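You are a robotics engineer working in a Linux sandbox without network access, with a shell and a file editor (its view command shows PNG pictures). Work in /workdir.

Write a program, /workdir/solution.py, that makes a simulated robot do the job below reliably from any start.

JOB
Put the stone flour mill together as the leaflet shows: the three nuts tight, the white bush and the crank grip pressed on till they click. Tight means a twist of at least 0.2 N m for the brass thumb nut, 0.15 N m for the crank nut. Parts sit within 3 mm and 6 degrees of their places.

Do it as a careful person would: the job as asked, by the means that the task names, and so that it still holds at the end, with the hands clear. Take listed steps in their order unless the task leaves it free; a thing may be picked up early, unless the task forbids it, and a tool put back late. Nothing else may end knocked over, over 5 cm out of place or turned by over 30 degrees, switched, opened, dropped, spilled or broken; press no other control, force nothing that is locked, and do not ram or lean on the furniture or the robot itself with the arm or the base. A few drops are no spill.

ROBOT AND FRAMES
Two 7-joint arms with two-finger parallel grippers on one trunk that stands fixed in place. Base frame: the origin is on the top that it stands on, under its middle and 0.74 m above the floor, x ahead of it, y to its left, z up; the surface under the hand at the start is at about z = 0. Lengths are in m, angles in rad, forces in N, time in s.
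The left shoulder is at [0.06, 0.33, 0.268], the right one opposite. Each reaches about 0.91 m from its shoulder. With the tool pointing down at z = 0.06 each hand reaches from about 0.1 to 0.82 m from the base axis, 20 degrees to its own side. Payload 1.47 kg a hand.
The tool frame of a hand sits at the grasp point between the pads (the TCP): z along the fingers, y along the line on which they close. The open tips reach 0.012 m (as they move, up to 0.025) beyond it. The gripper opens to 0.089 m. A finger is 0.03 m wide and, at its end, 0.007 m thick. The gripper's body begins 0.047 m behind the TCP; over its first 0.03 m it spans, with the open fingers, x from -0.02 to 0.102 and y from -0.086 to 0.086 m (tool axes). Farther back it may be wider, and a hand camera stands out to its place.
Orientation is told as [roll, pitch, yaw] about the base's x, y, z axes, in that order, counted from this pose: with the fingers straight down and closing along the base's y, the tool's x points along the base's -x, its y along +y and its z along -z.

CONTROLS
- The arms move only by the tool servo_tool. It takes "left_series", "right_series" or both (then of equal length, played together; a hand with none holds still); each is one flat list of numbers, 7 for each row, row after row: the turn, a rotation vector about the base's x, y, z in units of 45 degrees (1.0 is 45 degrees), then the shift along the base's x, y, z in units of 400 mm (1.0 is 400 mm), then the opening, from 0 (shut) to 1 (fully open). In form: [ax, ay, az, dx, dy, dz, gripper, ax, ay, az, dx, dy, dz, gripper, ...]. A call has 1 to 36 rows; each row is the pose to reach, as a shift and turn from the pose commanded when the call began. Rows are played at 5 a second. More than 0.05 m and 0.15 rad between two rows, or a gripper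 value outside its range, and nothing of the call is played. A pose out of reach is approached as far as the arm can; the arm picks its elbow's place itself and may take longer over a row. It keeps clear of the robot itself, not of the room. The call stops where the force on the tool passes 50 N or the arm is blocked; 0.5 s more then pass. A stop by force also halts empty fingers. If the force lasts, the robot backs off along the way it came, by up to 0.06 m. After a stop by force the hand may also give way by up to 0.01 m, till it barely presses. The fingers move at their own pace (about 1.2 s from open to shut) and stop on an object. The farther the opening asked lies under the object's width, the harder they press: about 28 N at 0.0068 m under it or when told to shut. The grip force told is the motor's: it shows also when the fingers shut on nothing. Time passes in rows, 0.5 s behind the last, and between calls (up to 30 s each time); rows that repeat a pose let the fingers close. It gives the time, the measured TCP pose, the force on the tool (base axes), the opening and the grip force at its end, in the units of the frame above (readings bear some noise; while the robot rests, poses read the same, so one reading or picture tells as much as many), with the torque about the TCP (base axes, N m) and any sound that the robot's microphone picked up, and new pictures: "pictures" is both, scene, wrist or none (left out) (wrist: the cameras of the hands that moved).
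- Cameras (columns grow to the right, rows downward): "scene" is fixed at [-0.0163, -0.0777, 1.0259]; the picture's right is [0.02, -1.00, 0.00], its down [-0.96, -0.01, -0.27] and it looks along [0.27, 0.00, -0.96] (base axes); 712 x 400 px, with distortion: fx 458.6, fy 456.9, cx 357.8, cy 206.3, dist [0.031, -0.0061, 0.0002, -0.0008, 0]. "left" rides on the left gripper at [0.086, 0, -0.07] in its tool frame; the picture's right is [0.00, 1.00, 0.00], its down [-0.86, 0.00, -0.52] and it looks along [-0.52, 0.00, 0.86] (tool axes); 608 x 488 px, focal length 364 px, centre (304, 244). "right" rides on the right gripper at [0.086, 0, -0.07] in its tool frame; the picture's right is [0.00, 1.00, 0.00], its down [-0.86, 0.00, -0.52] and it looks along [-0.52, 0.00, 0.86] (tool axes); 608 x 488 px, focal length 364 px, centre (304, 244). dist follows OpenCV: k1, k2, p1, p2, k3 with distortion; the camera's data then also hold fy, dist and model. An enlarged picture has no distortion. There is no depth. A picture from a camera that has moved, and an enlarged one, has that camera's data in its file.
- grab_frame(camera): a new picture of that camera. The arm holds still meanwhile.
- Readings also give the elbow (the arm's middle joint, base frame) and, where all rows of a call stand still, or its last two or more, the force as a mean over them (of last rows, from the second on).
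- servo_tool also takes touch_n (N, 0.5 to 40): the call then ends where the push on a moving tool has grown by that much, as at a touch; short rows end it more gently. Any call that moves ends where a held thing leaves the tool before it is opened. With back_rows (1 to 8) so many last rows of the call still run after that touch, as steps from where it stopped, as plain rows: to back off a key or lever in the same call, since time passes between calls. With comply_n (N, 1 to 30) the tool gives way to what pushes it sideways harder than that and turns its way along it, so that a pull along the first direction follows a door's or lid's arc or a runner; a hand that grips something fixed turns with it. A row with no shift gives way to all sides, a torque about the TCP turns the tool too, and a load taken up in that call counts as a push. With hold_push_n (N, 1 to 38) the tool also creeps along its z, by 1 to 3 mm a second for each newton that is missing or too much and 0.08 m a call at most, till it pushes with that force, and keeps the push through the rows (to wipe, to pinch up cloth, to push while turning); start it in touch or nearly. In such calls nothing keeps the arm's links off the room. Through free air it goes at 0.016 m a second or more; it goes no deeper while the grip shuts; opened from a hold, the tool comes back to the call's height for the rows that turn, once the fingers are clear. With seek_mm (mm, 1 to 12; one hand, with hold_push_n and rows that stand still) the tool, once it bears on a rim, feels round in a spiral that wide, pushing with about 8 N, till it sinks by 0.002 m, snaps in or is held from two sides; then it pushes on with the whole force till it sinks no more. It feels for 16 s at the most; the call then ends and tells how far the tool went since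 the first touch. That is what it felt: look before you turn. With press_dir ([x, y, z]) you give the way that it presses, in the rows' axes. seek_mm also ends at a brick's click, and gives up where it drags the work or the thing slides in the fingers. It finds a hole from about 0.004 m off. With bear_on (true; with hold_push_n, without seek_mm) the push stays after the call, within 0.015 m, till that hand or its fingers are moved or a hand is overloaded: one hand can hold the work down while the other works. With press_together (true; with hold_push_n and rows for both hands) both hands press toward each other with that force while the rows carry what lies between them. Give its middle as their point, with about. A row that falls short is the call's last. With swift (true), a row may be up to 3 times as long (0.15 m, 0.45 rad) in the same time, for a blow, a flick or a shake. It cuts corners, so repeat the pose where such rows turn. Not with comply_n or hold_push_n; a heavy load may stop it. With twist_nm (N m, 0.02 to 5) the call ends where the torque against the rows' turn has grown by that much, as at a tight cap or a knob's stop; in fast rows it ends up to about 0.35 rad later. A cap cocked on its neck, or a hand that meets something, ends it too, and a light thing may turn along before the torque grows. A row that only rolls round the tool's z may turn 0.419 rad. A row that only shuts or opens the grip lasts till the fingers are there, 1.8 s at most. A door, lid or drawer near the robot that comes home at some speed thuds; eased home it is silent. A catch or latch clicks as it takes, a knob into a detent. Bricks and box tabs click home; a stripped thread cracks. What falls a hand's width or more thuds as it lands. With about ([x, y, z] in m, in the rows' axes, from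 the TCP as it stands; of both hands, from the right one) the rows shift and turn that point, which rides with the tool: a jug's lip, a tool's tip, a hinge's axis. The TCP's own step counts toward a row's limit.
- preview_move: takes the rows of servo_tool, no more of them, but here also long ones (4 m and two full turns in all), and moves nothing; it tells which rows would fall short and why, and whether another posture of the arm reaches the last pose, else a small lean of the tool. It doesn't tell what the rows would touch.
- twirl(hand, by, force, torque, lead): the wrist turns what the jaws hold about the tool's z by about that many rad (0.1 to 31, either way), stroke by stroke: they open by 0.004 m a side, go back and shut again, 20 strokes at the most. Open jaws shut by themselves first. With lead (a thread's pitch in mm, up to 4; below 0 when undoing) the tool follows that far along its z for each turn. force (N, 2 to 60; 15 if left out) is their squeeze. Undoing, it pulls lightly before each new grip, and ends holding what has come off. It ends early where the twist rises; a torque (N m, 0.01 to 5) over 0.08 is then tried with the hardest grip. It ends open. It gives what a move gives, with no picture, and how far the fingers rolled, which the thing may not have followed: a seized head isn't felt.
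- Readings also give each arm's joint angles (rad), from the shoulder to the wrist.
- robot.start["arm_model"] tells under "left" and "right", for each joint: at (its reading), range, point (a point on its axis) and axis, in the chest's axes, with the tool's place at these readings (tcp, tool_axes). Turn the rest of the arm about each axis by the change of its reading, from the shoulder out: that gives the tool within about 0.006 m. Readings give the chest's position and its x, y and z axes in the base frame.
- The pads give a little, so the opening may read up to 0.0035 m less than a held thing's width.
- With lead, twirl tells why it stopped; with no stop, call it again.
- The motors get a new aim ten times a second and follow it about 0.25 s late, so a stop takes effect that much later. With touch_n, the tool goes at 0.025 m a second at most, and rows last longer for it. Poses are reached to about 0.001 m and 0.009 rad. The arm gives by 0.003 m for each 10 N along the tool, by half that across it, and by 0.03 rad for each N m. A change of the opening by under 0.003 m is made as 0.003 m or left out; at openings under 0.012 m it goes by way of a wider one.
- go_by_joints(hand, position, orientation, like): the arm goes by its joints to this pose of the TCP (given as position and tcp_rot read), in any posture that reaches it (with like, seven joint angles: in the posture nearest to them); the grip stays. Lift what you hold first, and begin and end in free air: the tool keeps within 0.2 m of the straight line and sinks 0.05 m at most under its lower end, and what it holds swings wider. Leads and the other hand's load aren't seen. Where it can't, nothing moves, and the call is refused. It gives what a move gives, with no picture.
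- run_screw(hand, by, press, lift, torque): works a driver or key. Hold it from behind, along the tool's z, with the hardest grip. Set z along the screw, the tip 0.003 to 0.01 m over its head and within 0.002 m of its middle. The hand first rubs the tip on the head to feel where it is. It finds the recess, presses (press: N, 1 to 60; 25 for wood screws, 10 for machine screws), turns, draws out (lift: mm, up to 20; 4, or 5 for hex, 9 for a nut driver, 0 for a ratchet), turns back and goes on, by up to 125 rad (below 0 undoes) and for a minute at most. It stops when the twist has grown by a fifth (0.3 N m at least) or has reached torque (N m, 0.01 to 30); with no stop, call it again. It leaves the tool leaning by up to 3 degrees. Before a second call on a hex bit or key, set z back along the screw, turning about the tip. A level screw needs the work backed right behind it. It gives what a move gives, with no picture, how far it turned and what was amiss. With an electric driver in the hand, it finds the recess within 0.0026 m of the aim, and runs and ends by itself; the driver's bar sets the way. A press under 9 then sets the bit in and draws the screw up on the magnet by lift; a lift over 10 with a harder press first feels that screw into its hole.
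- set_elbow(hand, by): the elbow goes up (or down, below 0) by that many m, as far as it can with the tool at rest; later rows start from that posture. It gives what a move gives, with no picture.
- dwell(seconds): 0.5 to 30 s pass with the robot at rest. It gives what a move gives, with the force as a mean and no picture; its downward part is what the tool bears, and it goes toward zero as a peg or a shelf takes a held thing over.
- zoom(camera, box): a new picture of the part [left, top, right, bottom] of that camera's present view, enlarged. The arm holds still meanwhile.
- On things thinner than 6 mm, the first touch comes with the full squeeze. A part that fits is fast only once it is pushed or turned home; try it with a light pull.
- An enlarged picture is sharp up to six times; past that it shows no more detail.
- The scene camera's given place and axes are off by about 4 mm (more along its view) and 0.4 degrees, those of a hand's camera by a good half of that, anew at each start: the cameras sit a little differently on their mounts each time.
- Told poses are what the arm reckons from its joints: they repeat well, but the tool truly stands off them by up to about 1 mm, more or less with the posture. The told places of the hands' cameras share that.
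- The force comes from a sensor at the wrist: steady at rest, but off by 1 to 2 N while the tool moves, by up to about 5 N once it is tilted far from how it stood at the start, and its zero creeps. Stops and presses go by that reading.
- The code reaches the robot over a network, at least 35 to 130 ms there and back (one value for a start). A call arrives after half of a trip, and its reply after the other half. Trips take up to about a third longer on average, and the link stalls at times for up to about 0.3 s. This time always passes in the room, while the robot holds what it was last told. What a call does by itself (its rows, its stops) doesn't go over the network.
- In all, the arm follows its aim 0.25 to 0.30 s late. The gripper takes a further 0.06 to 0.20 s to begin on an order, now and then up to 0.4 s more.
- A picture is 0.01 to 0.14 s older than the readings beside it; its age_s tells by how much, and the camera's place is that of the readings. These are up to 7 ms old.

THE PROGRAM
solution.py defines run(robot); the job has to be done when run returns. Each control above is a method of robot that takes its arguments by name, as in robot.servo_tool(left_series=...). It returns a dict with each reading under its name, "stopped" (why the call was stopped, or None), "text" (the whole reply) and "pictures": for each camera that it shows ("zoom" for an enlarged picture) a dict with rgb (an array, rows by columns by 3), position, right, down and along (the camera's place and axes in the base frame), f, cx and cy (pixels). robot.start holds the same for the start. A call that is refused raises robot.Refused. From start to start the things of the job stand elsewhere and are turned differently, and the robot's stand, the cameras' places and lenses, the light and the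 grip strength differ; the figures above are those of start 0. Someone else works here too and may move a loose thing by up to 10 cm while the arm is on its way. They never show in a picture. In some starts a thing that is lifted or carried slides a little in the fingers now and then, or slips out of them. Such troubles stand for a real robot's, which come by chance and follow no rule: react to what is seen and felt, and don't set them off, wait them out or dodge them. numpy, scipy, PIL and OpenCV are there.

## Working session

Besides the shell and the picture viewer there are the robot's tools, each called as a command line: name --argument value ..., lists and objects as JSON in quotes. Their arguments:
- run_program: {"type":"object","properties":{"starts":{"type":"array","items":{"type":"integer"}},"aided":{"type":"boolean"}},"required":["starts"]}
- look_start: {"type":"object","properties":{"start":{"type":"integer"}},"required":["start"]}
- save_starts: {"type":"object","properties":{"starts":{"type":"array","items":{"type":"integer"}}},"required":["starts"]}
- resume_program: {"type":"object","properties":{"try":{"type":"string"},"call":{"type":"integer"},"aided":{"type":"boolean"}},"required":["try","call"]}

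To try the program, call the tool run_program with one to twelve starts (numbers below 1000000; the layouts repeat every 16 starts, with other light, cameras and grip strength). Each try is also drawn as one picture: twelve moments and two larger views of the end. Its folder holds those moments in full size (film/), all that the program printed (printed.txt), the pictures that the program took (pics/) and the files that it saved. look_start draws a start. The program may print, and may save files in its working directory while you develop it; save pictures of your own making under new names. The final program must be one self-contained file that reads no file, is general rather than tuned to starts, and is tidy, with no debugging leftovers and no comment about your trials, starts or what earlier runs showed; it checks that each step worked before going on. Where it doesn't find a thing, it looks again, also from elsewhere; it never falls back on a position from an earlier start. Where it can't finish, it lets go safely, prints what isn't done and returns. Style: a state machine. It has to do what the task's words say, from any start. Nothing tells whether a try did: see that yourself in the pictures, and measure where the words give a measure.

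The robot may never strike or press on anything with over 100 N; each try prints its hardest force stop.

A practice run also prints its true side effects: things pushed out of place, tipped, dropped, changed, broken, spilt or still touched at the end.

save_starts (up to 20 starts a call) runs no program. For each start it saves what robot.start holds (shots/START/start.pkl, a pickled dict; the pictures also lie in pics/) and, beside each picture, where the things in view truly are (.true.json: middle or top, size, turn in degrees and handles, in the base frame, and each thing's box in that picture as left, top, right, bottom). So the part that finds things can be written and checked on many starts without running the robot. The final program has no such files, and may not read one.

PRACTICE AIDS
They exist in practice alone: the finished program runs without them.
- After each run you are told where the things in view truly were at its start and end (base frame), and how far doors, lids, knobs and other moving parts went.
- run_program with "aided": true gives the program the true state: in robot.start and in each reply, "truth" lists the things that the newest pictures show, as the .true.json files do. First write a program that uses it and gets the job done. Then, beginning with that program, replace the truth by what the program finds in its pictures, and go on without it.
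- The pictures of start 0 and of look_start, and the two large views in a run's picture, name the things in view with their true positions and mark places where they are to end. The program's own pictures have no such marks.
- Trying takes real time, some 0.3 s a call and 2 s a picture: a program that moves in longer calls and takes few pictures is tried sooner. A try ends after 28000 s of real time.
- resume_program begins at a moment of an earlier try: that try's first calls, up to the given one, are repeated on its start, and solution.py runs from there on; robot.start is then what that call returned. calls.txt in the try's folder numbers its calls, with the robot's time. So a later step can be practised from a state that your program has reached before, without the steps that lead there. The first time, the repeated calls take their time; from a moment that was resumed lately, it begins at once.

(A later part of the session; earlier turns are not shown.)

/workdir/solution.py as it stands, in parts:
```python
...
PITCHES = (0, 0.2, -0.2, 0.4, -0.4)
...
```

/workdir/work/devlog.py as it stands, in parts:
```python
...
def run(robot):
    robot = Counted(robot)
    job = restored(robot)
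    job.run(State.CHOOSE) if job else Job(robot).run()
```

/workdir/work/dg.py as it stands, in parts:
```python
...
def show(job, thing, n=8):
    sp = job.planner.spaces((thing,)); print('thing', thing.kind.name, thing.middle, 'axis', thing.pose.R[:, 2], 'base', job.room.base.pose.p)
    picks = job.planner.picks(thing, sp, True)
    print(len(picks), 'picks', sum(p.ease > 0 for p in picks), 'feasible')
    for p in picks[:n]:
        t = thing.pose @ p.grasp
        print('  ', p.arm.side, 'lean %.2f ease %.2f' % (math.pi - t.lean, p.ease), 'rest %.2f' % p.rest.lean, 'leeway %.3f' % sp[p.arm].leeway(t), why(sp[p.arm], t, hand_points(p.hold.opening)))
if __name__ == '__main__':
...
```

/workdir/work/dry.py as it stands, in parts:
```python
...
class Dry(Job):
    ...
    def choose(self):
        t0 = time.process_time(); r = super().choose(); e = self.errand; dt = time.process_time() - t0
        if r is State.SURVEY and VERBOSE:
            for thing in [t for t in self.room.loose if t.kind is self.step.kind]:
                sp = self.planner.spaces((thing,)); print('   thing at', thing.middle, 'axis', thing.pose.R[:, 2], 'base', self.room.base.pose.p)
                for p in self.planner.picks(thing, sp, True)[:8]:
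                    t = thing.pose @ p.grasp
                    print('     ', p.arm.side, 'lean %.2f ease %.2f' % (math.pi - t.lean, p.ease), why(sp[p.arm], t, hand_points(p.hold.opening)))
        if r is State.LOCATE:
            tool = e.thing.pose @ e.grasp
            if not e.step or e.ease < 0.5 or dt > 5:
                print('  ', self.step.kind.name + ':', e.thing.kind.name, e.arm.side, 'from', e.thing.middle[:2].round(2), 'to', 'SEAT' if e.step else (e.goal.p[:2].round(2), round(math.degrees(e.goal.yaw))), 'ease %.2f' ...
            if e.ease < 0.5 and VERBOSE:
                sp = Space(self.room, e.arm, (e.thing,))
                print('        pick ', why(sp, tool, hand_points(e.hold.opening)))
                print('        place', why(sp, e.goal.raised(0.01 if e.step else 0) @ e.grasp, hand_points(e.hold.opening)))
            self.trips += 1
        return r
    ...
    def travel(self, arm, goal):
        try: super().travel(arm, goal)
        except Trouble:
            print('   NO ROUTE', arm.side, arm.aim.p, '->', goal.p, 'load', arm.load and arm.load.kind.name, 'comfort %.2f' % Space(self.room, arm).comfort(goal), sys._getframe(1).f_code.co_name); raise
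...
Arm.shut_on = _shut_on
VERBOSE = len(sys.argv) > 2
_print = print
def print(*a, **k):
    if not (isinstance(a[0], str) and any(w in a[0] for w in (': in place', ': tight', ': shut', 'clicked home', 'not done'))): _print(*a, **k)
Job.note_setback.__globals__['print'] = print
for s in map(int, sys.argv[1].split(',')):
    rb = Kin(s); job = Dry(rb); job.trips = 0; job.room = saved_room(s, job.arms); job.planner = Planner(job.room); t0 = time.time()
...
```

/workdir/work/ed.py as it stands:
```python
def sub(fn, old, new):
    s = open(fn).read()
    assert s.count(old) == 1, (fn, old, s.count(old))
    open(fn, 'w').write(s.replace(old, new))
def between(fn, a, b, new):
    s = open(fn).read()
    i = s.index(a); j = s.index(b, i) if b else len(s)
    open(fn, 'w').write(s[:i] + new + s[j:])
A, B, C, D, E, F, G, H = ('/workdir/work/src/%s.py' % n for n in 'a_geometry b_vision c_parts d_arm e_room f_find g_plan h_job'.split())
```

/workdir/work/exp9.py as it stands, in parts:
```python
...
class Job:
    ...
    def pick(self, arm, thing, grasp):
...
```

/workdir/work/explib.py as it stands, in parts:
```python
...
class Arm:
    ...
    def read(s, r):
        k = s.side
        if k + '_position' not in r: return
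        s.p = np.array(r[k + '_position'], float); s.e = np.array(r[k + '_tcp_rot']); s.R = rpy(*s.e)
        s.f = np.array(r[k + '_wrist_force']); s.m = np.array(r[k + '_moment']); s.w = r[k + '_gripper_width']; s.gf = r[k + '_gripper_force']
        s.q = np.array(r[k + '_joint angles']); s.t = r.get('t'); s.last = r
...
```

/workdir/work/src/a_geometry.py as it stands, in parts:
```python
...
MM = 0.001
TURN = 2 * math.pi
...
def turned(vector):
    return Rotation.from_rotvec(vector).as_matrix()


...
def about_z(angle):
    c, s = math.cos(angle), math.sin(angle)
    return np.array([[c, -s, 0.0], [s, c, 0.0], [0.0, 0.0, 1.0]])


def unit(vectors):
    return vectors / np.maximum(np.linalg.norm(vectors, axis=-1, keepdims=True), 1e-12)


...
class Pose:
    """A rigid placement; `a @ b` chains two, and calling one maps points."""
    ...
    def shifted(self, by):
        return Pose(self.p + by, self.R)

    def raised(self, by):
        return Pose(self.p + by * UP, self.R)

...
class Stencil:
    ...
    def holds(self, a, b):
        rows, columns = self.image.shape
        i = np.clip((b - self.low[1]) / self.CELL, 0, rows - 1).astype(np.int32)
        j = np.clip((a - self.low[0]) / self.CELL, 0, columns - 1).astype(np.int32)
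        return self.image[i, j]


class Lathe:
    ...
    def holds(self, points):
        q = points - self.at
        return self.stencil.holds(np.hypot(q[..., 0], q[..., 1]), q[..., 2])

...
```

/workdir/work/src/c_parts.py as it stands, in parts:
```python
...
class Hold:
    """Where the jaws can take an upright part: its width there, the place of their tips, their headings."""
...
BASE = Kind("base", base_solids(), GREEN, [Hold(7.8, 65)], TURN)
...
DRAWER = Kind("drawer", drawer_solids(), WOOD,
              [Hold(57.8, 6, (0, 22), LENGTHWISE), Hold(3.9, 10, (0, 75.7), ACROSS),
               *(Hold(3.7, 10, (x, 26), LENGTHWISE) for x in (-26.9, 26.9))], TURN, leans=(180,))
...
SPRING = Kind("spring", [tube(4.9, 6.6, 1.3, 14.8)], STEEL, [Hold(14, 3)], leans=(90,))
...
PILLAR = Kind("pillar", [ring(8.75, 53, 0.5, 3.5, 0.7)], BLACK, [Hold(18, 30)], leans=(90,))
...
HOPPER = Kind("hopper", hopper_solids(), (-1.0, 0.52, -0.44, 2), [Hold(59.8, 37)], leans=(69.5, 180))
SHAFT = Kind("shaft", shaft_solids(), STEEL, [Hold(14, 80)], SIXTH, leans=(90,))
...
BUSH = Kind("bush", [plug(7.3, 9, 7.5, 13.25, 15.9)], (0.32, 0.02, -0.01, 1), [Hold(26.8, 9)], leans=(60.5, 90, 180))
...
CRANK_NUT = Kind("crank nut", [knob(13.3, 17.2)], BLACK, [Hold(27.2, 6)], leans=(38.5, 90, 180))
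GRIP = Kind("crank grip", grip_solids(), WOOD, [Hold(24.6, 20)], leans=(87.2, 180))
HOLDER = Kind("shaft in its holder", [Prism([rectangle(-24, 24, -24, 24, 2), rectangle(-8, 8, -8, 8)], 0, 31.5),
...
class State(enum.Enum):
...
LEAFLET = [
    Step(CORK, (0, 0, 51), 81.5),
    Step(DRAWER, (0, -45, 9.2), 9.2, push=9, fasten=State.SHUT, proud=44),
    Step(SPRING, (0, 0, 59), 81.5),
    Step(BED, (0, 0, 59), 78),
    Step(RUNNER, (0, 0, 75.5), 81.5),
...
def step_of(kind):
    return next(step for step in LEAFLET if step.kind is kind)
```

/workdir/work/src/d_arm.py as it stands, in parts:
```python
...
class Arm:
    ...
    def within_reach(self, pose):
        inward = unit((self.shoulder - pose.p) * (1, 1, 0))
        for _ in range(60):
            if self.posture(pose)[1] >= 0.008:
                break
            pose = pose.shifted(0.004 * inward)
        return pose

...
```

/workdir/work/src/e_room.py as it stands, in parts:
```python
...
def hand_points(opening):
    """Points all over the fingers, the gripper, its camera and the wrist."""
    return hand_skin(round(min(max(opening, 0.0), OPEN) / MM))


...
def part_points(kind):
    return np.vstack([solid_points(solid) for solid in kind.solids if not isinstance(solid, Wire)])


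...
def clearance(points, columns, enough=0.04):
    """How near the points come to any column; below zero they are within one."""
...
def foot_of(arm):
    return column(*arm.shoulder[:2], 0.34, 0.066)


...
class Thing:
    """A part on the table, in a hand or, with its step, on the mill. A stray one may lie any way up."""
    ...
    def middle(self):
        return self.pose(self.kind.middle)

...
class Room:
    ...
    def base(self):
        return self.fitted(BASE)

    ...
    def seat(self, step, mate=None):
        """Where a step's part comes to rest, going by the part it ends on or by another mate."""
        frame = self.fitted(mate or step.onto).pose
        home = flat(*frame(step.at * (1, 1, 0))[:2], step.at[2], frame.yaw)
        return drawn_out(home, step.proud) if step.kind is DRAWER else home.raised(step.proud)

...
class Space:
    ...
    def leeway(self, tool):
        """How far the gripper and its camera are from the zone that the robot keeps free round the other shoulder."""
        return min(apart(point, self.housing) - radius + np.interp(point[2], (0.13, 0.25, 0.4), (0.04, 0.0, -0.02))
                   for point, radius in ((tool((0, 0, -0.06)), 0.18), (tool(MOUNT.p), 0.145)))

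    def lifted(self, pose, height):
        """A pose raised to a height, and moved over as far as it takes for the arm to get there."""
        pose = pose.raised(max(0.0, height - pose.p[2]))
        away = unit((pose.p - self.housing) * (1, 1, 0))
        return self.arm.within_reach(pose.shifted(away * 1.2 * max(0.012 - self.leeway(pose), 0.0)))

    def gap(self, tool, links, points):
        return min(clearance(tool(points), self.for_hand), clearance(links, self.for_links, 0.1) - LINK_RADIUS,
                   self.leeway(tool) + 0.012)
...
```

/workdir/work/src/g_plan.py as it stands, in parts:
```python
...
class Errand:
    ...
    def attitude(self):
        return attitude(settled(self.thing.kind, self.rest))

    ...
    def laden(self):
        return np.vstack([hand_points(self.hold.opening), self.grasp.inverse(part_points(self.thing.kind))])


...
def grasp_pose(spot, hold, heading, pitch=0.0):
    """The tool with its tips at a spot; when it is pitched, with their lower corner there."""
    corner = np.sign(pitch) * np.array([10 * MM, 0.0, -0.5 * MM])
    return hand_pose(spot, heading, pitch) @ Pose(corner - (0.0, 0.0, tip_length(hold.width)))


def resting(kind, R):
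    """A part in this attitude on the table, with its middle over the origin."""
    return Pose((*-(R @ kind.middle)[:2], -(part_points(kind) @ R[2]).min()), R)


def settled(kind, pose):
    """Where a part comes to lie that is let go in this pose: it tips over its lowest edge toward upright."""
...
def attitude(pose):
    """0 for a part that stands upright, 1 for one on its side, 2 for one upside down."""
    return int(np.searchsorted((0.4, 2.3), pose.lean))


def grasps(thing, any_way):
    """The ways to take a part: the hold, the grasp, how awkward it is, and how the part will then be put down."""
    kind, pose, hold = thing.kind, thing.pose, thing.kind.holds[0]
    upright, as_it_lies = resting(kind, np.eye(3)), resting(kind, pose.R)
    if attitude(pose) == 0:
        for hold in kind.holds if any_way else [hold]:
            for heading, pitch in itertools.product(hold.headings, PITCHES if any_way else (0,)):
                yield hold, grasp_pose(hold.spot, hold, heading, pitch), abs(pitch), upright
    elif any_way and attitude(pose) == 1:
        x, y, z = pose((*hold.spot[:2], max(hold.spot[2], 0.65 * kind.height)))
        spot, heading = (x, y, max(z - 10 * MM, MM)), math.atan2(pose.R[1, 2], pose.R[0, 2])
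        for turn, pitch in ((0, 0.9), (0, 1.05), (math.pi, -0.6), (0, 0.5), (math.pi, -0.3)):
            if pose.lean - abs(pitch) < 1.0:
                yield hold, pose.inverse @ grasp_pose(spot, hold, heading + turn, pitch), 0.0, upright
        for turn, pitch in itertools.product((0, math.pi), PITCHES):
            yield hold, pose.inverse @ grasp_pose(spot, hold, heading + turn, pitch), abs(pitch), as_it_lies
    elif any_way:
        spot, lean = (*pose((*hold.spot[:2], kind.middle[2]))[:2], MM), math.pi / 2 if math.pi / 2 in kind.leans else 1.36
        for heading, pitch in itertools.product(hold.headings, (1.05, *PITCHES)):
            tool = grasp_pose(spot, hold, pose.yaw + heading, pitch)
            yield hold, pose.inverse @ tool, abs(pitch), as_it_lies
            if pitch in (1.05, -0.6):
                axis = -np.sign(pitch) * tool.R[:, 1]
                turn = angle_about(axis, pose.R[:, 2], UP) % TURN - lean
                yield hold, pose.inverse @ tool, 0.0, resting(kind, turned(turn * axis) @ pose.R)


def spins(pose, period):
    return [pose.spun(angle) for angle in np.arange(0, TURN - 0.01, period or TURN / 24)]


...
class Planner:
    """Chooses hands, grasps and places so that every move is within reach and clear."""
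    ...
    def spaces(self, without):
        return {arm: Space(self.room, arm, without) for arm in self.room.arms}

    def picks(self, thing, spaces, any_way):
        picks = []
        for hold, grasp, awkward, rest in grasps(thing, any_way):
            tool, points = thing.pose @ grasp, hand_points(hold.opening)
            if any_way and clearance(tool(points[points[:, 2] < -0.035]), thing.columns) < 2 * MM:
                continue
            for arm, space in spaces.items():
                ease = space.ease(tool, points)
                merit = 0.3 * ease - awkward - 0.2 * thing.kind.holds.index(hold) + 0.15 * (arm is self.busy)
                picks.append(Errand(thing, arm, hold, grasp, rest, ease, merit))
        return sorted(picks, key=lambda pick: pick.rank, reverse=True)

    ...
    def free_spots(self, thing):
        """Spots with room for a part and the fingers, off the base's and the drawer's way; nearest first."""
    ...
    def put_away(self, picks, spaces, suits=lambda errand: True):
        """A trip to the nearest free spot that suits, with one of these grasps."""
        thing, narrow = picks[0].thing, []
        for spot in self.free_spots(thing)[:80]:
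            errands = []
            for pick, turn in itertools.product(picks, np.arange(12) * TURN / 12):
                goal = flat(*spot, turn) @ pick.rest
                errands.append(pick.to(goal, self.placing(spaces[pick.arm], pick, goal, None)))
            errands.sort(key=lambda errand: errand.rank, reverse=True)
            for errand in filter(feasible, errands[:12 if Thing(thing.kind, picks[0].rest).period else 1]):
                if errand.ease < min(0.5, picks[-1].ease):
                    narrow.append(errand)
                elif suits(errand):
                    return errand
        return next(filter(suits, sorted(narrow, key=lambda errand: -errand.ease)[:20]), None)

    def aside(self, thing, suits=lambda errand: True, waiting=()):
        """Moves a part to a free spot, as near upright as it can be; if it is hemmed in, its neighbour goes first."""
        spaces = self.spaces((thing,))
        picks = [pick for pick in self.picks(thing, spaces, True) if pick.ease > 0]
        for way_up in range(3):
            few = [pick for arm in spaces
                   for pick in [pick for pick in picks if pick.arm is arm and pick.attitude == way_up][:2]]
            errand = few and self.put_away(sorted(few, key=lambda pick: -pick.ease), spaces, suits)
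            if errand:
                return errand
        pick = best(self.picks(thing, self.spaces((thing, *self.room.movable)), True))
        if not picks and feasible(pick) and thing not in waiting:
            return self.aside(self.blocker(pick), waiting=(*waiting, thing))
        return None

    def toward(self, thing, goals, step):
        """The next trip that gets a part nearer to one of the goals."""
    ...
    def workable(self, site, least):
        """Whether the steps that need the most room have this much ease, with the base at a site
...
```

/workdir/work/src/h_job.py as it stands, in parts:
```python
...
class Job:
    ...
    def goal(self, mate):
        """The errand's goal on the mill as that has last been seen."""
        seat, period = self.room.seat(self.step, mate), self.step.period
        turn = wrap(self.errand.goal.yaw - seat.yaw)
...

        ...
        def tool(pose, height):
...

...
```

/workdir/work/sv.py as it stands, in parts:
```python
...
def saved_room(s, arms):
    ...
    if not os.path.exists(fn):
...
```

```bash
cd /workdir/work; cat > p3.py <<'EOF'
from ed import *
sub(E, '''        pose = pose.raised(max(0.0, height - pose.p[2]))
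        away = unit((pose.p - self.housing) * (1, 1, 0))
        return self.arm.within_reach(pose.shifted(away * 1.2 * max(0.012 - self.leeway(pose), 0.0)))
''', '''        pose = pose.raised(max(0.0, height - pose.p[2]))
        for _ in range(3):
            away = unit((pose.p - self.housing) * (1, 1, 0))
            pose = self.arm.within_reach(pose.shifted(away * 1.2 * max(0.012 - self.leeway(pose), 0.0)))
        return pose
''')
s = open('dry.py').read()
i = s.index("for s in map(int, sys.argv[1]")
open('drylib.py', 'w').write(s[:i].replace('VERBOSE = len(sys.argv) > 2', 'VERBOSE = "-v" in sys.argv'))
open('dry.py', 'w').write('from drylib import *\n' + s[i:])
EOF
python3 p3.py; cat > dry2.py <<'EOF'
"""Flips: each part in each guise at its place; counts trips till it can be fitted directly."""
from drylib import *
rng = np.random.default_rng(int(sys.argv[2]))
class Done(Exception): pass
class Flip(Dry):
    def choose(self):
        self.rounds[self.step] += 1
        if self.worn_out or self.rounds[self.step] > 8: raise Done('worn')
        t0 = time.process_time()
        self.errand = e = self.planner.toward(self.thing, spins(self.room.seat(self.step, BASE), self.step.period), self.step)
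        self.cpu = max(self.cpu, time.process_time() - t0)
        if not e: raise Done('NO WAY')
        if e.step: raise Done('ok')
        self.log.append('%s%s %.0f>%.0f e%.1f' % (e.arm.side[0], '' if e.thing is self.thing else '(' + e.thing.kind.name + ')', math.degrees(e.thing.pose.lean), math.degrees(e.rest.lean), e.ease))
        return State.LOCATE
for s in map(int, sys.argv[1].split(',')):
    for step in LEAFLET:
        if len(step.kind.leans) < 2 or step is LEAFLET[6] or step is LEAFLET[10]: continue
        rb = Kin(s); job = Flip(rb); job.room = room = saved_room(s, job.arms); job.planner = Planner(room); job.log = []; job.cpu = 0
        if not job.planner.workable(room.base.pose, 0.1): break
        for earlier in LEAFLET[:LEAFLET.index(step)]:
            t = next(t for t in room.loose if t.kind is earlier.kind); t.pose = room.base.pose @ Pose(earlier.at * (earlier.kind is not GRIP)); t.step = earlier
        thing = job.thing = next(t for t in room.loose if t.kind is step.kind); job.step = step
        lean = rng.choice(step.kind.leans[1:])
        for _ in range(50):
            at = thing.middle * (1, 1, 0) + rng.normal(size=3) * (0.03, 0.03, 0)
            trial = Thing(thing.kind, resting(thing.kind, about_z(rng.uniform(0, TURN)) @ turned((0, lean, 0))).shifted(at))
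            if clearance(trial.pose(part_points(trial.kind)), room.fixed + [c for t in room.things if t is not thing for c in t.columns] + [foot_of(a) for a in job.arms]) > 0.003: break
        thing.pose = trial.pose
        for a in job.arms: job.travel(a, a.parking)
        try: job.run(State.CHOOSE)
        except Done as d: print(s, '%-12s' % step.kind.name, at[:2].round(2), d, job.log, 'cpu %.0f' % job.cpu, flush=True)
EOF
(python3 dry2.py 0,1,2,4,5 1 > d1.txt &  (python3 dry.py 13 | head -3; python3 dry2.py 7,8,9,10,12 2) > d2.txt; wait); grep -hv " ok " d1.txt d2.txt | cut -c1-200; grep -c " ok " d1.txt d2.txt;  head -28 d1.txt | cut -c1-150
```

```text
   NO ROUTE right [ 0.08 -0.75  0.35] -> [0.206 0.206 0.102] load None comfort -1.00 locate
bed stone: could not look at a part from close by: the right hand did not get there
0 shaft        [0.38 0.1 ] NO WAY [] cpu 0
      ?? limit left [ 0.319 -0.234  0.3  ] [1.134 0.094 0.    1.971 0.087 0.482 3.006] 0.18270879505656212
1 pillar       [ 0.51 -0.03] NO WAY [] cpu 0
1 brass nut    [0.26 0.05] NO WAY [] cpu 0
1 shaft        [0.44 0.06] NO WAY [] cpu 0
2 shaft        [0.46 0.15] NO WAY [] cpu 0
2 crank grip   [0.55 0.14] worn ['l 180>180 e1.1', 'l 180>180 e1.1', 'l 180>180 e1.1', 'l 180>180 e1.1', 'l 180>180 e1.1', 'l 180>180 e1.1', 'l 180>180 e1.1', 'l 180>180 e1.1'] cpu 5
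4 shaft        [0.45 0.08] NO WAY [] cpu 0
4 crank grip   [0.61 0.07] worn ['l 180>180 e1.1', 'l 180>180 e1.2', 'l 180>180 e1.2', 'l 180>180 e1.2', 'l 180>180 e1.2', 'l 180>180 e1.2', 'l 180>180 e1.2', 'l 180>180 e1.2'] cpu 5
5 drawer       [ 0.26 -0.08] worn ['l 180>180 e1.2', 'l 180>180 e1.2', 'l 180>180 e1.2', 'l 180>180 e1.2', 'l 180>180 e1.2', 'l 180>180 e1.2', 'l 180>180 e1.2', 'l 180>180 e1.2'] cpu 2
5 spring       [0.08 0.23] NO WAY [] cpu 0
5 shaft        [ 0.41 -0.02] NO WAY [] cpu 0
5 crank grip   [0.32 0.24] worn ['l 180>180 e1.2', 'l 180>180 e1.2', 'l 180>180 e1.2', 'l 180>180 e1.2', 'l 180>180 e1.2', 'l 180>180 e1.2', 'l 180>180 e1.2', 'l 180>180 e1.2'] cpu 3
layout 13
   cork pad: cork pad left from [0.14 0.25] to (array([0.25, 0.25]), 150) ease 0.79 w 47 lean 0.60 cpu 1
   drawer: brass nut right from [0.12 0.04] to (array([ 0.2 , -0.06]), -60) ease 1.10 w 25 lean 0.40 cpu 0
   NO ROUTE left [0.08 0.75 0.35] -> [ 0.09  -0.164  0.088] load None comfort -1.00 locate
drawer: could not look at a part from close by: the left hand did not get there
7 drawer       [ 0.09 -0.16] NO WAY ['l 180>180 e0.6'] cpu 0
7 shaft        [ 0.46 -0.05] NO WAY [] cpu 0
7 crank grip   [0.21 0.08] worn ['r 180>180 e1.2', 'r 180>180 e1.2', 'r 180>180 e1.2', 'r 180>180 e1.2', 'r 180>180 e1.2', 'r 180>180 e1.2', 'r 180>180 e1.2', 'r 180>180 e1.2'] cpu 3
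8 hopper       [0.12 0.01] NO WAY [] cpu 0
8 shaft        [0.53 0.18] NO WAY [] cpu 0
8 crank nut    [0.44 0.44] worn ['l 180>180 e1.2', 'l 180>180 e1.2', 'l 180>180 e1.2', 'l 180>180 e1.2', 'l 180>180 e1.2', 'l 180>180 e1.2', 'l 180>180 e1.2', 'l 180>180 e1.2'] cpu 3
9 shaft        [0.49 0.18] NO WAY [] cpu 0
10 crank grip   [ 0.47 -0.01] worn ['l 180>180 e0.6', 'l 180>180 e1.0', 'l 180>180 e1.0', 'l 180>180 e1.0', 'l 180>180 e1.0', 'l 180>180 e1.0', 'l 180>180 e1.0', 'l 180>180 e1.0'] cpu 5
   NO ROUTE left [ 0.156 -0.164  0.073] -> [ 0.155 -0.164  0.073] load None comfort -1.00 locate
pillar: could not look at a part from close by: the left hand did not get there
12 shaft        [ 0.48 -0.05] NO WAY [] cpu 0
12 crank grip   [0.37 0.15] worn ['r 180>180 e1.2', 'r 180>180 e1.2', 'r 180>180 e1.2', 'r 180>180 e1.2', 'r 180>180 e1.2', 'r 180>180 e1.2', 'r 180>180 e1.2', 'r 180>180 e1.2'] cpu 4
d1.txt:58
d2.txt:60
0 drawer       [ 0.2  -0.26] ok ['r 180>78 e0.9', 'r(pillar) 0>0 e1.2', 'r(pillar) 0>0 e1.2'] cpu 0
0 spring       [0.21 0.18] ok ['l 90>90 e1.1', 'r 90>0 e0.5'] cpu 1
   NO ROUTE right [ 0.08 -0.75  0.35] -> [0.206 0.206 0.102] load None comfort -1.00 locate
bed stone: could not look at a part from close by: the right hand did not get there
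0 bed stone    [0.18 0.28] ok ['l 90>90 e0.5', 'r 90>0 e0.1', 'l 90>0 e0.4'] cpu 1
0 runner stone [0.1  0.15] ok ['r 180>90 e0.9', 'l 90>0 e0.6'] cpu 1
0 pillar       [ 0.26 -0.08] ok ['l 90>90 e1.2', 'r 90>0 e0.6'] cpu 1
0 casing       [0.59 0.13] ok ['l 90>90 e1.2', 'l 90>0 e0.5'] cpu 0
0 brass nut    [ 0.27 -0.16] ok ['l 43>0 e0.6'] cpu 0
0 hopper       [ 0.38 -0.32] ok ['r 180>180 e1.2', 'l 180>78 e0.7', 'r 70>0 e0.7'] cpu 5
0 shaft        [0.38 0.1 ] NO WAY [] cpu 0
      ?? limit left [ 0.319 -0.234  0.3  ] [1.134 0.094 0.    1.971 0.087 0.482 3.006] 0.18270879505656212
0 lid          [ 0.32 -0.24] ok ['l 180>78 e0.4'] cpu 2
0 bush         [ 0.4  -0.12] ok ['l 90>0 e0.3'] cpu 0
0 crank        [ 0.44 -0.21] ok ['l 168>78 e0.6'] cpu 0
0 crank nut    [0.65 0.05] ok ['l 39>39 e1.0', 'l 39>0 e1.2'] cpu 1
0 crank grip   [0.27 0.27] ok ['r 87>0 e0.2'] cpu 0
1 drawer       [ 0.14 -0.06] ok ['l 180>180 e0.1', 'l 180>78 e0.6', 'l(brass nut) 0>0 e1.1'] cpu 0
1 spring       [0.42 0.31] ok ['l 90>90 e0.3', 'l 90>0 e0.1'] cpu 0
1 bed stone    [0.08 0.15] ok ['r 90>0 e0.3'] cpu 0
1 runner stone [0.6  0.13] ok ['l 90>90 e0.7', 'l 90>0 e0.6'] cpu 1
1 pillar       [ 0.51 -0.03] NO WAY [] cpu 0
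1 casing       [0.3  0.23] ok ['l 90>0 e0.5'] cpu 0
1 brass nut    [0.26 0.05] NO WAY [] cpu 0
1 hopper       [0.51 0.15] ok ['r 69>0 e0.7'] cpu 0
1 shaft        [0.44 0.06] NO WAY [] cpu 0
1 lid          [ 0.43 -0.25] ok ['l 180>78 e0.4'] cpu 3
1 bush         [ 0.21 -0.04] ok ['l 90>90 e1.2', 'r 90>0 e0.5'] cpu 1Traceback (most recent call last):
  File "/workdir/work/dry.py", line 7, in <module>
    print('   => finished', job.finished, 'trips', job.trips, 'sim %.0f calls %d cpu %.0f' % (rb.t, rb.calls, time.time() - t0), flush=True)
    ~~~~~^^^^^^^^^^^^^^^^^^^^^^^^^^^^^^^^^^^^^^^^^^^^^^^^^^^^^^^^^^^^^^^^^^^^^^^^^^^^^^^^^^^^^^^^^^^^^^^^^^^^^^^^^^^^^^^^^^^^^^^^^^^^^^^^^^^
  File "/workdir/work/drylib.py", line 55, in print
    if not (isinstance(a[0], str) and any(w in a[0] for w in (': in place', ': tight', ': shut', 'clicked home', 'not done'))): _print(*a, **k)
                                                                                                                                ~~~~~~^^^^^^^^^
BrokenPipeError: [Errno 32] Broken pipe
Exception ignored on flushing sys.stdout:
BrokenPipeError: [Errno 32] Broken pipe
```

```bash
cd /workdir/work; cat > p4.py <<'EOF'
from ed import *
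sub(G, '''            tool, points = thing.pose @ grasp, hand_points(hold.opening)
            if any_way and clearance(tool(points[points[:, 2] < -0.035]), thing.columns) < 2 * MM:
                continue
''', '''            tool, points = thing.pose @ grasp, hand_points(hold.opening)
            body = points[points[:, 2] < -0.035]
            if any_way and min(clearance(tool(body), thing.columns), (rest @ grasp)(body)[:, 2].min() - 3 * MM) < 2 * MM:
                continue
''')
sub(C, 'leans=(87.2, 180)', 'leans=(87.2,)')
sub('dry2.py', "        if not e: raise Done('NO WAY')\n", """        if not e:
            if VERBOSE: show(self, self.thing, 5)
            raise Done('NO WAY')
""")
sub('dry2.py', "from drylib import *\n", "from drylib import *\nfrom dg import show\n")
EOF
python3 p4.py; (python3 dry2.py 0,1,2,4,5 1 -v > d1.txt &  (python3 dry2.py 7,8,9,10,12 2 -v) > d2.txt; wait); grep -hv " ok " d1.txt d2.txt | cut -c1-190 | head -120; grep -c " ok " d1.txt d2.txt
```

```text
   NO ROUTE right [ 0.08 -0.75  0.35] -> [0.206 0.206 0.102] load None comfort -1.00 locate
bed stone: could not look at a part from close by: the right hand did not get there
thing shaft [0.375 0.097 0.007] axis [-0.998 -0.068  0.   ] base [0.313 0.021 0.   ]
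34 picks 0 feasible
   left lean 0.90 ease -0.15 rest 0.00 leeway 0.330 hand(pt [ 19.  65. -44.] col [0.31 0.02] top 0.11)=-2.19 q7=-0.15
   left lean 1.05 ease -0.37 rest 0.00 leeway 0.326 hand(pt [ 19.  65. -44.] col [0.31 0.02] top 0.11)=-2.16 q7=-0.37
   left lean 0.60 ease -0.09 rest 1.57 leeway 0.383 hand(pt [-15.  29.   6.] col [0.38 0.13] top 0.03)=-1.45 q7=-0.09
   left lean 0.40 ease -0.51 rest 1.57 leeway 0.350 hand(pt [ 10.  65. -44.] col [0.31 0.02] top 0.11)=-2.28 q6=-0.51
   left lean 0.40 ease -0.51 rest 1.57 leeway 0.344 hand(pt [-10. -65. -44.] col [0.31 0.02] top 0.11)=-2.28 q6=-0.51
0 shaft        [0.38 0.1 ] NO WAY [] cpu 0
      ?? limit left [ 0.319 -0.234  0.3  ] [1.134 0.094 0.    1.971 0.087 0.482 3.006] 0.18270879505656212
thing brass nut [0.259 0.036 0.012] axis [0.787 0.617 0.   ] base [ 0.359  0.025 -0.   ]
34 picks 0 feasible
   left lean 1.05 ease -0.11 rest 0.00 leeway 0.331 hand(pt [-19. -47. -68.] col [0.36 0.02] top 0.11)=-2.71 q7=-0.11
   right lean 1.05 ease -0.30 rest 0.00 leeway 0.200 hand(pt [-19. -47. -68.] col [0.36 0.02] top 0.11)=-2.71 q7=-0.30
   right lean 0.20 ease -0.16 rest 1.57 leeway 0.200 hand(pt [-15. -34.  -3.] col [0.3  0.02] top 0.03)=-0.45 q7=-0.16
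   right lean 0.90 ease -0.32 rest 0.00 leeway 0.199 hand(pt [-27. -50. -68.] col [0.36 0.02] top 0.11)=-2.70 q7=-0.32
   right lean 0.40 ease -0.26 rest 1.57 leeway 0.199 hand(pt [-56. -25. -91.] col [0.36 0.02] top 0.11)=-1.55 q7=-0.26
1 brass nut    [0.26 0.04] NO WAY [] cpu 0
thing shaft [0.505 0.062 0.007] axis [-0.049  0.999  0.   ] base [ 0.359  0.025 -0.   ]
34 picks 0 feasible
   left lean 1.05 ease -0.11 rest 0.00 leeway 0.498 hand(pt [15. 29. 14.] col [0.45 0.07] top 0.03)=-0.11 q7=0.12
   left lean 0.90 ease -0.18 rest 0.00 leeway 0.492 hand(pt [15. 29. 14.] col [0.45 0.07] top 0.03)=-0.18 q7=0.32
   right lean 0.60 ease -0.20 rest 0.00 leeway 0.325 hand(pt [-15. -29.  14.] col [0.45 0.07] top 0.03)=-0.31 reach^=-0.20
   left lean 0.60 ease -0.31 rest 0.00 leeway 0.477 hand(pt [-15. -29.  14.] col [0.45 0.07] top 0.03)=-0.31 table=1.40
   left lean 0.00 ease -0.32 rest 1.57 leeway 0.431 hand(pt [15. 29. -2.] col [0.45 0.07] top 0.03)=-0.32 q7=2.89
1 shaft        [0.51 0.06] NO WAY [] cpu 0
thing shaft [0.497 0.038 0.007] axis [0.832 0.555 0.   ] base [ 0.351  0.034 -0.   ]
34 picks 0 feasible
   right lean 0.40 ease -0.03 rest 1.57 leeway 0.365 hand(pt [-15. -29.   6.] col [0.49 0.08] top 0.03)=-1.37 q6=-0.03
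   right lean 0.00 ease -0.47 rest 1.57 leeway 0.374 hand(pt [15. 29. 14.] col [0.49 0.08] top 0.03)=-1.37 q7=-0.47
   right lean 0.40 ease -0.21 rest 1.57 leeway 0.365 hand(pt [15. 29.  6.] col [0.49 0.08] top 0.03)=-1.37 q7^=-0.21
   right lean 0.20 ease -0.41 rest 1.57 leeway 0.371 hand(pt [15. 29. 14.] col [0.49 0.08] top 0.03)=-1.37 q7^=-0.41
   right lean 0.20 ease -0.50 rest 1.57 leeway 0.377 hand(pt [ 7. 29. 14.] col [0.49 0.08] top 0.03)=-1.37 q7=-0.50
4 shaft        [0.5  0.04] NO WAY [] cpu 0
4 bush         [ 0.28 -0.43] worn ['r 90>90 e1.2', 'r 90>90 e1.2', 'r 90>90 e1.2', 'r 90>90 e1.2', 'r 90>90 e1.2', 'r 90>90 e1.2', 'r 90>90 e1.2', 'r 90>90 e1.2'] cpu 1
5 drawer       [ 0.26 -0.09] worn ['l 180>180 e1.2', 'l 180>180 e1.2', 'l 180>180 e1.2', 'l 180>180 e1.2', 'l 180>180 e1.2', 'l 180>180 e1.2', 'l 180>180 e1.2', 'l 180>180 e1.2'] cpu 1
thing shaft [ 0.386 -0.036  0.007] axis [-0.207  0.978  0.   ] base [ 0.221  0.074 -0.   ]
34 picks 0 feasible
   left lean 0.90 ease -0.06 rest 0.00 leeway 0.330 hand(pt [  0. -29.  14.] col [ 0.42 -0.01] top 0.03)=-1.53 q7=-0.06
   left lean 1.05 ease -0.28 rest 0.00 leeway 0.335 hand(pt [ -0. -29.  14.] col [ 0.42 -0.01] top 0.03)=-1.55 q7=-0.28
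   left lean 0.60 ease -0.32 rest 0.00 leeway 0.316 hand(pt [ 0. 29. 14.] col [ 0.42 -0.01] top 0.03)=-1.58 q6^=-0.32
   left lean 0.40 ease -0.08 rest 1.57 leeway 0.279 hand(pt [-8. 29. 14.] col [ 0.42 -0.01] top 0.03)=-1.65 q7=-0.08
   left lean 0.60 ease -0.14 rest 1.57 leeway 0.271 hand(pt [-7. 29. 14.] col [ 0.42 -0.01] top 0.03)=-1.68 q7=-0.14
5 shaft        [ 0.39 -0.04] NO WAY [] cpu 0
   NO ROUTE left [0.08 0.75 0.35] -> [ 0.09  -0.164  0.088] load None comfort -1.00 locate
drawer: could not look at a part from close by: the left hand did not get there
thing drawer [ 0.085 -0.157  0.016] axis [ 0.  0. -1.] base [ 0.351 -0.072  0.   ]
36 picks 0 feasible
   left lean 0.20 ease -0.07 rest 3.14 leeway 0.011 links(pt [ 0.08 -0.    0.31] col [-0.03  0.  ] top 1.00)=0.50 wristr=0.56
   left lean 0.00 ease -0.30 rest 3.14 leeway 0.006 wristr=-0.30 wristr^=-0.30
   right lean 0.20 ease -0.14 rest 3.14 leeway 0.344 q4=-0.14 q7=0.14
   right lean 0.20 ease -0.15 rest 3.14 leeway 0.310 q4=-0.15 q4^=0.41
   left lean 0.60 ease -0.42 rest 1.36 leeway 0.063 hand(pt [  46.  -15. -272.] col [-0.03  0.  ] top 1.00)=-3.61 q6^=-0.42
7 drawer       [ 0.09 -0.16] NO WAY ['l 180>180 e0.6'] cpu 0
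thing shaft [ 0.46  -0.053  0.007] axis [ 0.897 -0.442  0.   ] base [ 0.351 -0.072  0.   ]
34 picks 0 feasible
   left lean 0.00 ease -0.16 rest 1.57 leeway 0.335 hand(pt [ 15. -15.  14.] col [ 0.45 -0.07] top 0.03)=-1.44 q7=-0.16
   left lean 0.20 ease -0.25 rest 1.57 leeway 0.339 hand(pt [ 15. -15.  25.] col [ 0.45 -0.07] top 0.03)=-2.08 q7=-0.25
   left lean 0.60 ease -0.47 rest 0.00 leeway 0.357 hand(pt [-15.  15.  25.] col [ 0.45 -0.07] top 0.03)=-1.63 reach^=-0.47
   left lean 0.40 ease -0.29 rest 1.57 leeway 0.348 hand(pt [ 15. -15.  25.] col [ 0.45 -0.07] top 0.03)=-1.92 q7=-0.29
   left lean 0.40 ease -0.35 rest 1.57 leeway 0.325 hand(pt [-15.  15.   6.] col [ 0.45 -0.07] top 0.03)=-1.25 q6=-0.35
7 shaft        [ 0.46 -0.05] NO WAY [] cpu 0
thing shaft [0.562 0.223 0.007] axis [-0.477 -0.879  0.   ] base [ 0.366  0.173 -0.   ]
34 picks 0 feasible
   right lean 0.60 ease -0.13 rest 0.00 leeway 0.336 hand(pt [15. 29. -2.] col [0.5  0.22] top 0.03)=-0.36 q6=-0.13
   left lean 0.00 ease -0.28 rest 1.57 leeway 0.569 hand(pt [-15. -29.  -2.] col [0.5  0.22] top 0.03)=-0.28 q7=2.38
   left lean 0.00 ease -0.28 rest 1.57 leeway 0.521 hand(pt [15. 29. -2.] col [0.5  0.22] top 0.03)=-0.28 q7=1.56
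   right lean 0.20 ease -0.16 rest 1.57 leeway 0.342 hand(pt [15. 29. -2.] col [0.5  0.22] top 0.03)=-0.19 q7^=-0.16
   left lean 0.20 ease -0.19 rest 1.57 leeway 0.514 hand(pt [15. 29. -2.] col [0.5  0.22] top 0.03)=-0.19 q7^=2.02
8 shaft        [0.56 0.22] NO WAY [] cpu 0
thing spring [0.186 0.129 0.007] axis [-0.282  0.96   0.   ] base [0.284 0.124 0.   ]
34 picks 0 feasible
   left lean 0.00 ease -0.19 rest 1.57 leeway 0.331 hand(pt [-15.  29.  -2.] col [0.22 0.12] top 0.03)=-0.24 q7=-0.19
   left lean 0.20 ease -0.04 rest 1.57 leeway 0.287 hand(pt [ 15. -22. -10.] col [0.22 0.12] top 0.03)=-0.04 q4=2.27
   right lean 0.20 ease -0.04 rest 1.57 leeway 0.091 hand(pt [ 15. -22. -10.] col [0.22 0.12] top 0.03)=-0.04 q7^=0.63
   right lean 0.20 ease -0.06 rest 1.57 leeway 0.046 hand(pt [-15.  22. -10.] col [0.22 0.12] top 0.03)=-0.06 q6=1.13
   left lean 0.00 ease -0.24 rest 1.57 leeway 0.293 hand(pt [ 15. -29.  -2.] col [0.22 0.12] top 0.03)=-0.24 q4=0.76
9 spring       [0.19 0.13] NO WAY [] cpu 0
thing shaft [0.467 0.085 0.007] axis [-0.582  0.813  0.   ] base [0.339 0.039 0.   ]
34 picks 0 feasible
   left lean 0.90 ease -0.19 rest 0.00 leeway 0.446 hand(pt [ 15. -22.  25.] col [0.5 0.1] top 0.03)=-0.92 q7=-0.19
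   left lean 0.20 ease -0.12 rest 1.57 leeway 0.427 hand(pt [-15.  29.   6.] col [0.5 0.1] top 0.03)=-0.97 q7=-0.12
   left lean 1.05 ease -0.39 rest 0.00 leeway 0.449 hand(pt [ 15. -22.  25.] col [0.5 0.1] top 0.03)=-0.80 q7=-0.39
   left lean 0.40 ease -0.21 rest 1.57 leeway 0.423 hand(pt [-15.  29.   6.] col [0.5 0.1] top 0.03)=-1.22 q7=-0.21
   left lean 0.60 ease -0.26 rest 1.57 leeway 0.420 hand(pt [-15.  29.   6.] col [0.5 0.1] top 0.03)=-1.43 q7=-0.26
10 shaft        [0.47 0.08] NO WAY [] cpu 0
thing crank grip [ 0.403 -0.058  0.012] axis [0.083 0.995 0.049] base [0.339 0.039 0.   ]
34 picks 0 feasible
   right lean 1.05 ease -0.01 rest 0.00 leeway 0.311 hand(pt [ -0.  70. -79.] col [0.34 0.04] top 0.11)=-2.73 links(pt [0.36 0.09 0.24] col [0.34 0.04] top 0.21)=-0.01
   right lean 0.90 ease -0.02 rest 0.00 leeway 0.317 hand(pt [-16.  50. -68.] col [0.34 0.04] top 0.11)=-2.72 q7=-0.02
   right lean 0.40 ease -0.12 rest 1.52 leeway 0.358 hand(pt [ 15. -28.  24.] col [0.34 0.04] top 0.05)=-0.45 q6=-0.12
   right lean 0.40 ease -0.12 rest 1.52 leeway 0.375 hand(pt [-15.  28.  24.] col [0.34 0.04] top 0.05)=-0.48 q6=-0.12
   left lean 0.00 ease -0.46 rest 1.52 leeway 0.261 hand(pt [-56.  25. -78.] col [0.34 0.04] top 0.11)=-0.46 links(pt [0.35 0.   0.27] col [0.34 0.04] top 0.21)=1.17
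10 crank grip   [ 0.4  -0.06] NO WAY [] cpu 0
   NO ROUTE right [ 0.08 -0.75  0.35] -> [ 0.123 -0.179  0.073] load None comfort -1.00 locate
pillar: could not look at a part from close by: the right hand did not get there
thing hopper [ 0.404 -0.119  0.025] axis [ 0.537 -0.767  0.35 ] base [ 0.324 -0.069 -0.   ]
36 picks 0 feasible
   right lean 0.60 ease -0.33 rest 0.00 leeway 0.456 hand(pt [-15.  45.  17.] col [ 0.32 -0.07] top 0.05)=-0.33 table=2.54
   right lean 0.50 ease -0.40 rest 0.00 leeway 0.409 hand(pt [ 15. -45.  17.] col [ 0.32 -0.07] top 0.05)=-0.40 q7=0.58
   left lean 0.00 ease -0.42 rest 1.21 leeway 0.243 hand(pt [-15.  52.  -2.] col [ 0.32 -0.07] top 0.05)=-0.42 reach^=3.29
   right lean 0.00 ease -0.42 rest 1.21 leeway 0.419 hand(pt [-15.  52.  -2.] col [ 0.32 -0.07] top 0.05)=-0.42 q7=2.10
   left lean 0.20 ease -0.35 rest 1.21 leeway 0.243 hand(pt [-56.  25. -78.] col [ 0.32 -0.07] top 0.11)=-0.35 q6=2.54
12 hopper       [ 0.4  -0.12] NO WAY [] cpu 0
thing shaft [ 0.504 -0.014  0.007] axis [ 0.195 -0.981  0.   ] base [ 0.324 -0.069 -0.   ]
34 picks 0 feasible
   right lean 1.05 ease -0.73 rest 0.00 leeway 0.475 hand(pt [ 15. -22.  25.] col [ 0.47 -0.01] top 0.03)=-0.73 q7=0.29
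   left lean 0.20 ease -0.61 rest 1.57 leeway 0.378 hand(pt [ 15. -15.  -2.] col [ 0.47 -0.01] top 0.03)=-0.61 q7^=0.82
   right lean 0.20 ease -0.61 rest 1.57 leeway 0.384 hand(pt [ 15. -15.  -2.] col [ 0.47 -0.01] top 0.03)=-0.61 q7^=2.94
   left lean 0.20 ease -0.62 rest 1.57 leeway 0.378 hand(pt [-15.  22.  -2.] col [ 0.47 -0.01] top 0.03)=-0.62 q6=2.56
   right lean 0.20 ease -0.62 rest 1.57 leeway 0.414 hand(pt [-15.  22.  -2.] col [ 0.47 -0.01] top 0.03)=-0.62 q7=0.93
12 shaft        [ 0.5  -0.01] NO WAY [] cpu 0
d1.txt:63
d2.txt:62
```

```bash
cd /workdir/work; cat > t28.py <<'EOF'
from drylib import *
from dg import show
for s, kind, lean in ((4, BUSH, 90), (5, DRAWER, 180)):
    rb = Kin(s); job = Dry(rb); job.room = room = saved_room(s, job.arms); pl = job.planner = Planner(room)
    step = step_of(kind)
    for earlier in LEAFLET[:LEAFLET.index(step)]:
        t = next(t for t in room.loose if t.kind is earlier.kind); t.pose = room.base.pose @ Pose(earlier.at * (earlier.kind is not GRIP)); t.step = earlier
    thing = next(t for t in room.loose if t.kind is kind)
    thing.pose = resting(kind, turned((0, math.radians(lean), 0))).shifted(thing.middle * (1, 1, 0))
    for i in range(3):
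        sp = pl.spaces((thing,))
        picks = [p for p in pl.picks(thing, sp, True) if p.ease > 0 and p.attitude < attitude(thing.pose)]
        for p in picks[:4]:
            print(kind.name, p.arm.side, 'lean %.2f ease %.2f' % (math.pi - (thing.pose @ p.grasp).lean, p.ease), 'put lean %.2f' % (math.pi - (p.rest @ p.grasp).lean), 'low %.1f' % ((p.rest @ p.grasp)(p.laden[p.laden[:, 2] < -0.03])[:, 2].min() / MM))
            e = pl.put_away([p], sp); print('    ->', e and (e.goal.p, e.ease))
        e = pl.toward(thing, spins(room.seat(step, BASE), step.period), step)
        print('toward', e.thing.kind.name, e.goal.p, e.rest.lean, e.ease)
        if e.step: break
        e.thing.pose = settled(e.thing.kind, e.goal)
EOF
python3 t28.py
```

```text
bush right lean 0.60 ease 1.18 put lean 0.97 low 13.6
    -> None
toward bush [ 0.224 -0.376  0.013] 1.5707963267948963 1.2084595127995725
bush right lean 0.60 ease 1.18 put lean 0.97 low 13.6
    -> None
toward bush [ 0.224 -0.376  0.013] 1.5707963267948963 1.2098248446869078
bush right lean 0.60 ease 1.18 put lean 0.97 low 13.6
    -> None
toward bush [ 0.224 -0.376  0.013] 1.5707963267948963 1.2098248446869078
drawer left lean 0.60 ease 0.85 put lean 1.18 low 37.4
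    -> (array([0.584, 0.291, 0.076]), np.float64(0.45290621645989393))
drawer right lean 0.60 ease 0.83 put lean 1.18 low 37.4
    -> (array([0.451, 0.246, 0.076]), np.float64(0.8345318125095538))
toward drawer [ 0.277 -0.094  0.033] 3.141592653589793 0.7400241102774938
drawer left lean 0.60 ease 0.64 put lean 1.18 low 37.4
    -> (array([0.584, 0.291, 0.076]), np.float64(0.45290621645989393))
drawer right lean 0.60 ease 0.62 put lean 1.18 low 37.4
    -> (array([0.451, 0.246, 0.076]), np.float64(0.6221247381452))
toward drawer [ 0.277 -0.094  0.033] 3.141592653589793 1.2391887958844503
drawer left lean 0.60 ease 0.64 put lean 1.18 low 37.4
    -> (array([0.584, 0.291, 0.076]), np.float64(0.45290621645989393))
drawer right lean 0.60 ease 0.62 put lean 1.18 low 37.4
    -> (array([0.451, 0.246, 0.076]), np.float64(0.6221247381452))
toward drawer [ 0.277 -0.094  0.033] 3.141592653589793 1.2391887958844503
```

```bash
cd /workdir/work; cat > p5.py <<'EOF'
from ed import *
sub(G, '''        thing, narrow = picks[0].thing, []
        for spot in self.free_spots(thing)[:80]:
''', '''        thing, narrow = picks[0].thing, []
        spots = self.free_spots(thing)
        for spot in spots[:60] + spots[60::3]:
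''')
sub(G, '''            errand = few and self.put_away(sorted(few, key=lambda pick: -pick.ease), spaces, suits)
            if errand:
                return errand
''', '''            few.sort(key=lambda pick: -pick.ease)
            errand = few and (self.put_away(few, spaces, suits)
                              or way_up < attitude(thing.pose) and self.put_away(few, spaces))
            if errand:
                return errand
''')
sub(G, '''        for turn, pitch in itertools.product((0, math.pi), PITCHES):
            yield hold, pose.inverse @ grasp_pose(spot, hold, heading + turn, pitch), abs(pitch), as_it_lies
''', '''        for other, at, side in side_holds(kind, hold):
            x, y, z = pose((0, 0, at))
            for turn, pitch in itertools.product((side, side + math.pi), PITCHES):
                tool = grasp_pose((x, y, max(z - 10 * MM, MM)), other, heading + turn, pitch)
                yield other, pose.inverse @ tool, abs(pitch) + 5 * abs(at - kind.middle[2]), as_it_lies
''')
sub(G, '''def grasps(thing, any_way):''', '''def side_holds(kind, hold):
    """For a part on its side: holds, their places along its axis, and their headings against it."""
    yield hold, max(hold.spot[2], 0.65 * kind.height), 0.0
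    if kind in (SHAFT, PILLAR):
        yield from ((hold, share * kind.height, 0.0) for share in (0.2, 0.45))
    if kind not in (SHAFT, HOPPER, SPRING):
        yield Hold(kind.height / MM, 0), kind.height / 2, math.pi / 2


def grasps(thing, any_way):''')
sub(G, 'merit = 0.3 * ease - awkward - 0.2 * thing.kind.holds.index(hold) + ', 'merit = 0.3 * ease - awkward + ')
sub(G, '''        for hold in kind.holds if any_way else [hold]:
''', '''        for number, hold in enumerate(kind.holds if any_way else [hold]):
''')
sub(G, 'heading, pitch), abs(pitch), upright', 'heading, pitch), abs(pitch) + 0.2 * number, upright')
EOF
python3 p5.py; (python3 dry2.py 0,1,2,4,5 1 > d1.txt &  (python3 dry2.py 7,8,9,10,12 2 ) > d2.txt; wait); grep -hv " ok " d1.txt d2.txt | cut -c1-190 | head -120; grep -c " ok " d1.txt d2.txt; cat d1.txt d2.txt | awk '{print $NF}' | sort -n | tail -5
```

```text
   NO ROUTE right [ 0.08 -0.75  0.35] -> [0.206 0.206 0.102] load None comfort -1.00 locate
bed stone: could not look at a part from close by: the right hand did not get there
0 shaft        [0.38 0.1 ] NO WAY [] cpu 0
      ?? limit left [ 0.319 -0.234  0.3  ] [1.134 0.094 0.    1.971 0.087 0.482 3.006] 0.18270879505656212
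1 shaft        [0.51 0.06] NO WAY [] cpu 0
5 drawer       [ 0.26 -0.09] NO WAY ['l 180>78 e0.3'] cpu 9
   NO ROUTE left [0.08 0.75 0.35] -> [ 0.09  -0.164  0.088] load None comfort -1.00 locate
drawer: could not look at a part from close by: the left hand did not get there
7 drawer       [ 0.09 -0.16] NO WAY ['l 180>180 e0.6'] cpu 0
7 shaft        [ 0.46 -0.05] NO WAY [] cpu 0
9 spring       [0.19 0.13] NO WAY [] cpu 0
10 shaft        [0.47 0.08] NO WAY [] cpu 0
10 crank grip   [ 0.4  -0.06] NO WAY [] cpu 0
12 hopper       [ 0.4  -0.12] NO WAY [] cpu 0
12 shaft        [ 0.5  -0.01] NO WAY [] cpu 1
d1.txt:67
d2.txt:63
5
6
8
9
11
```

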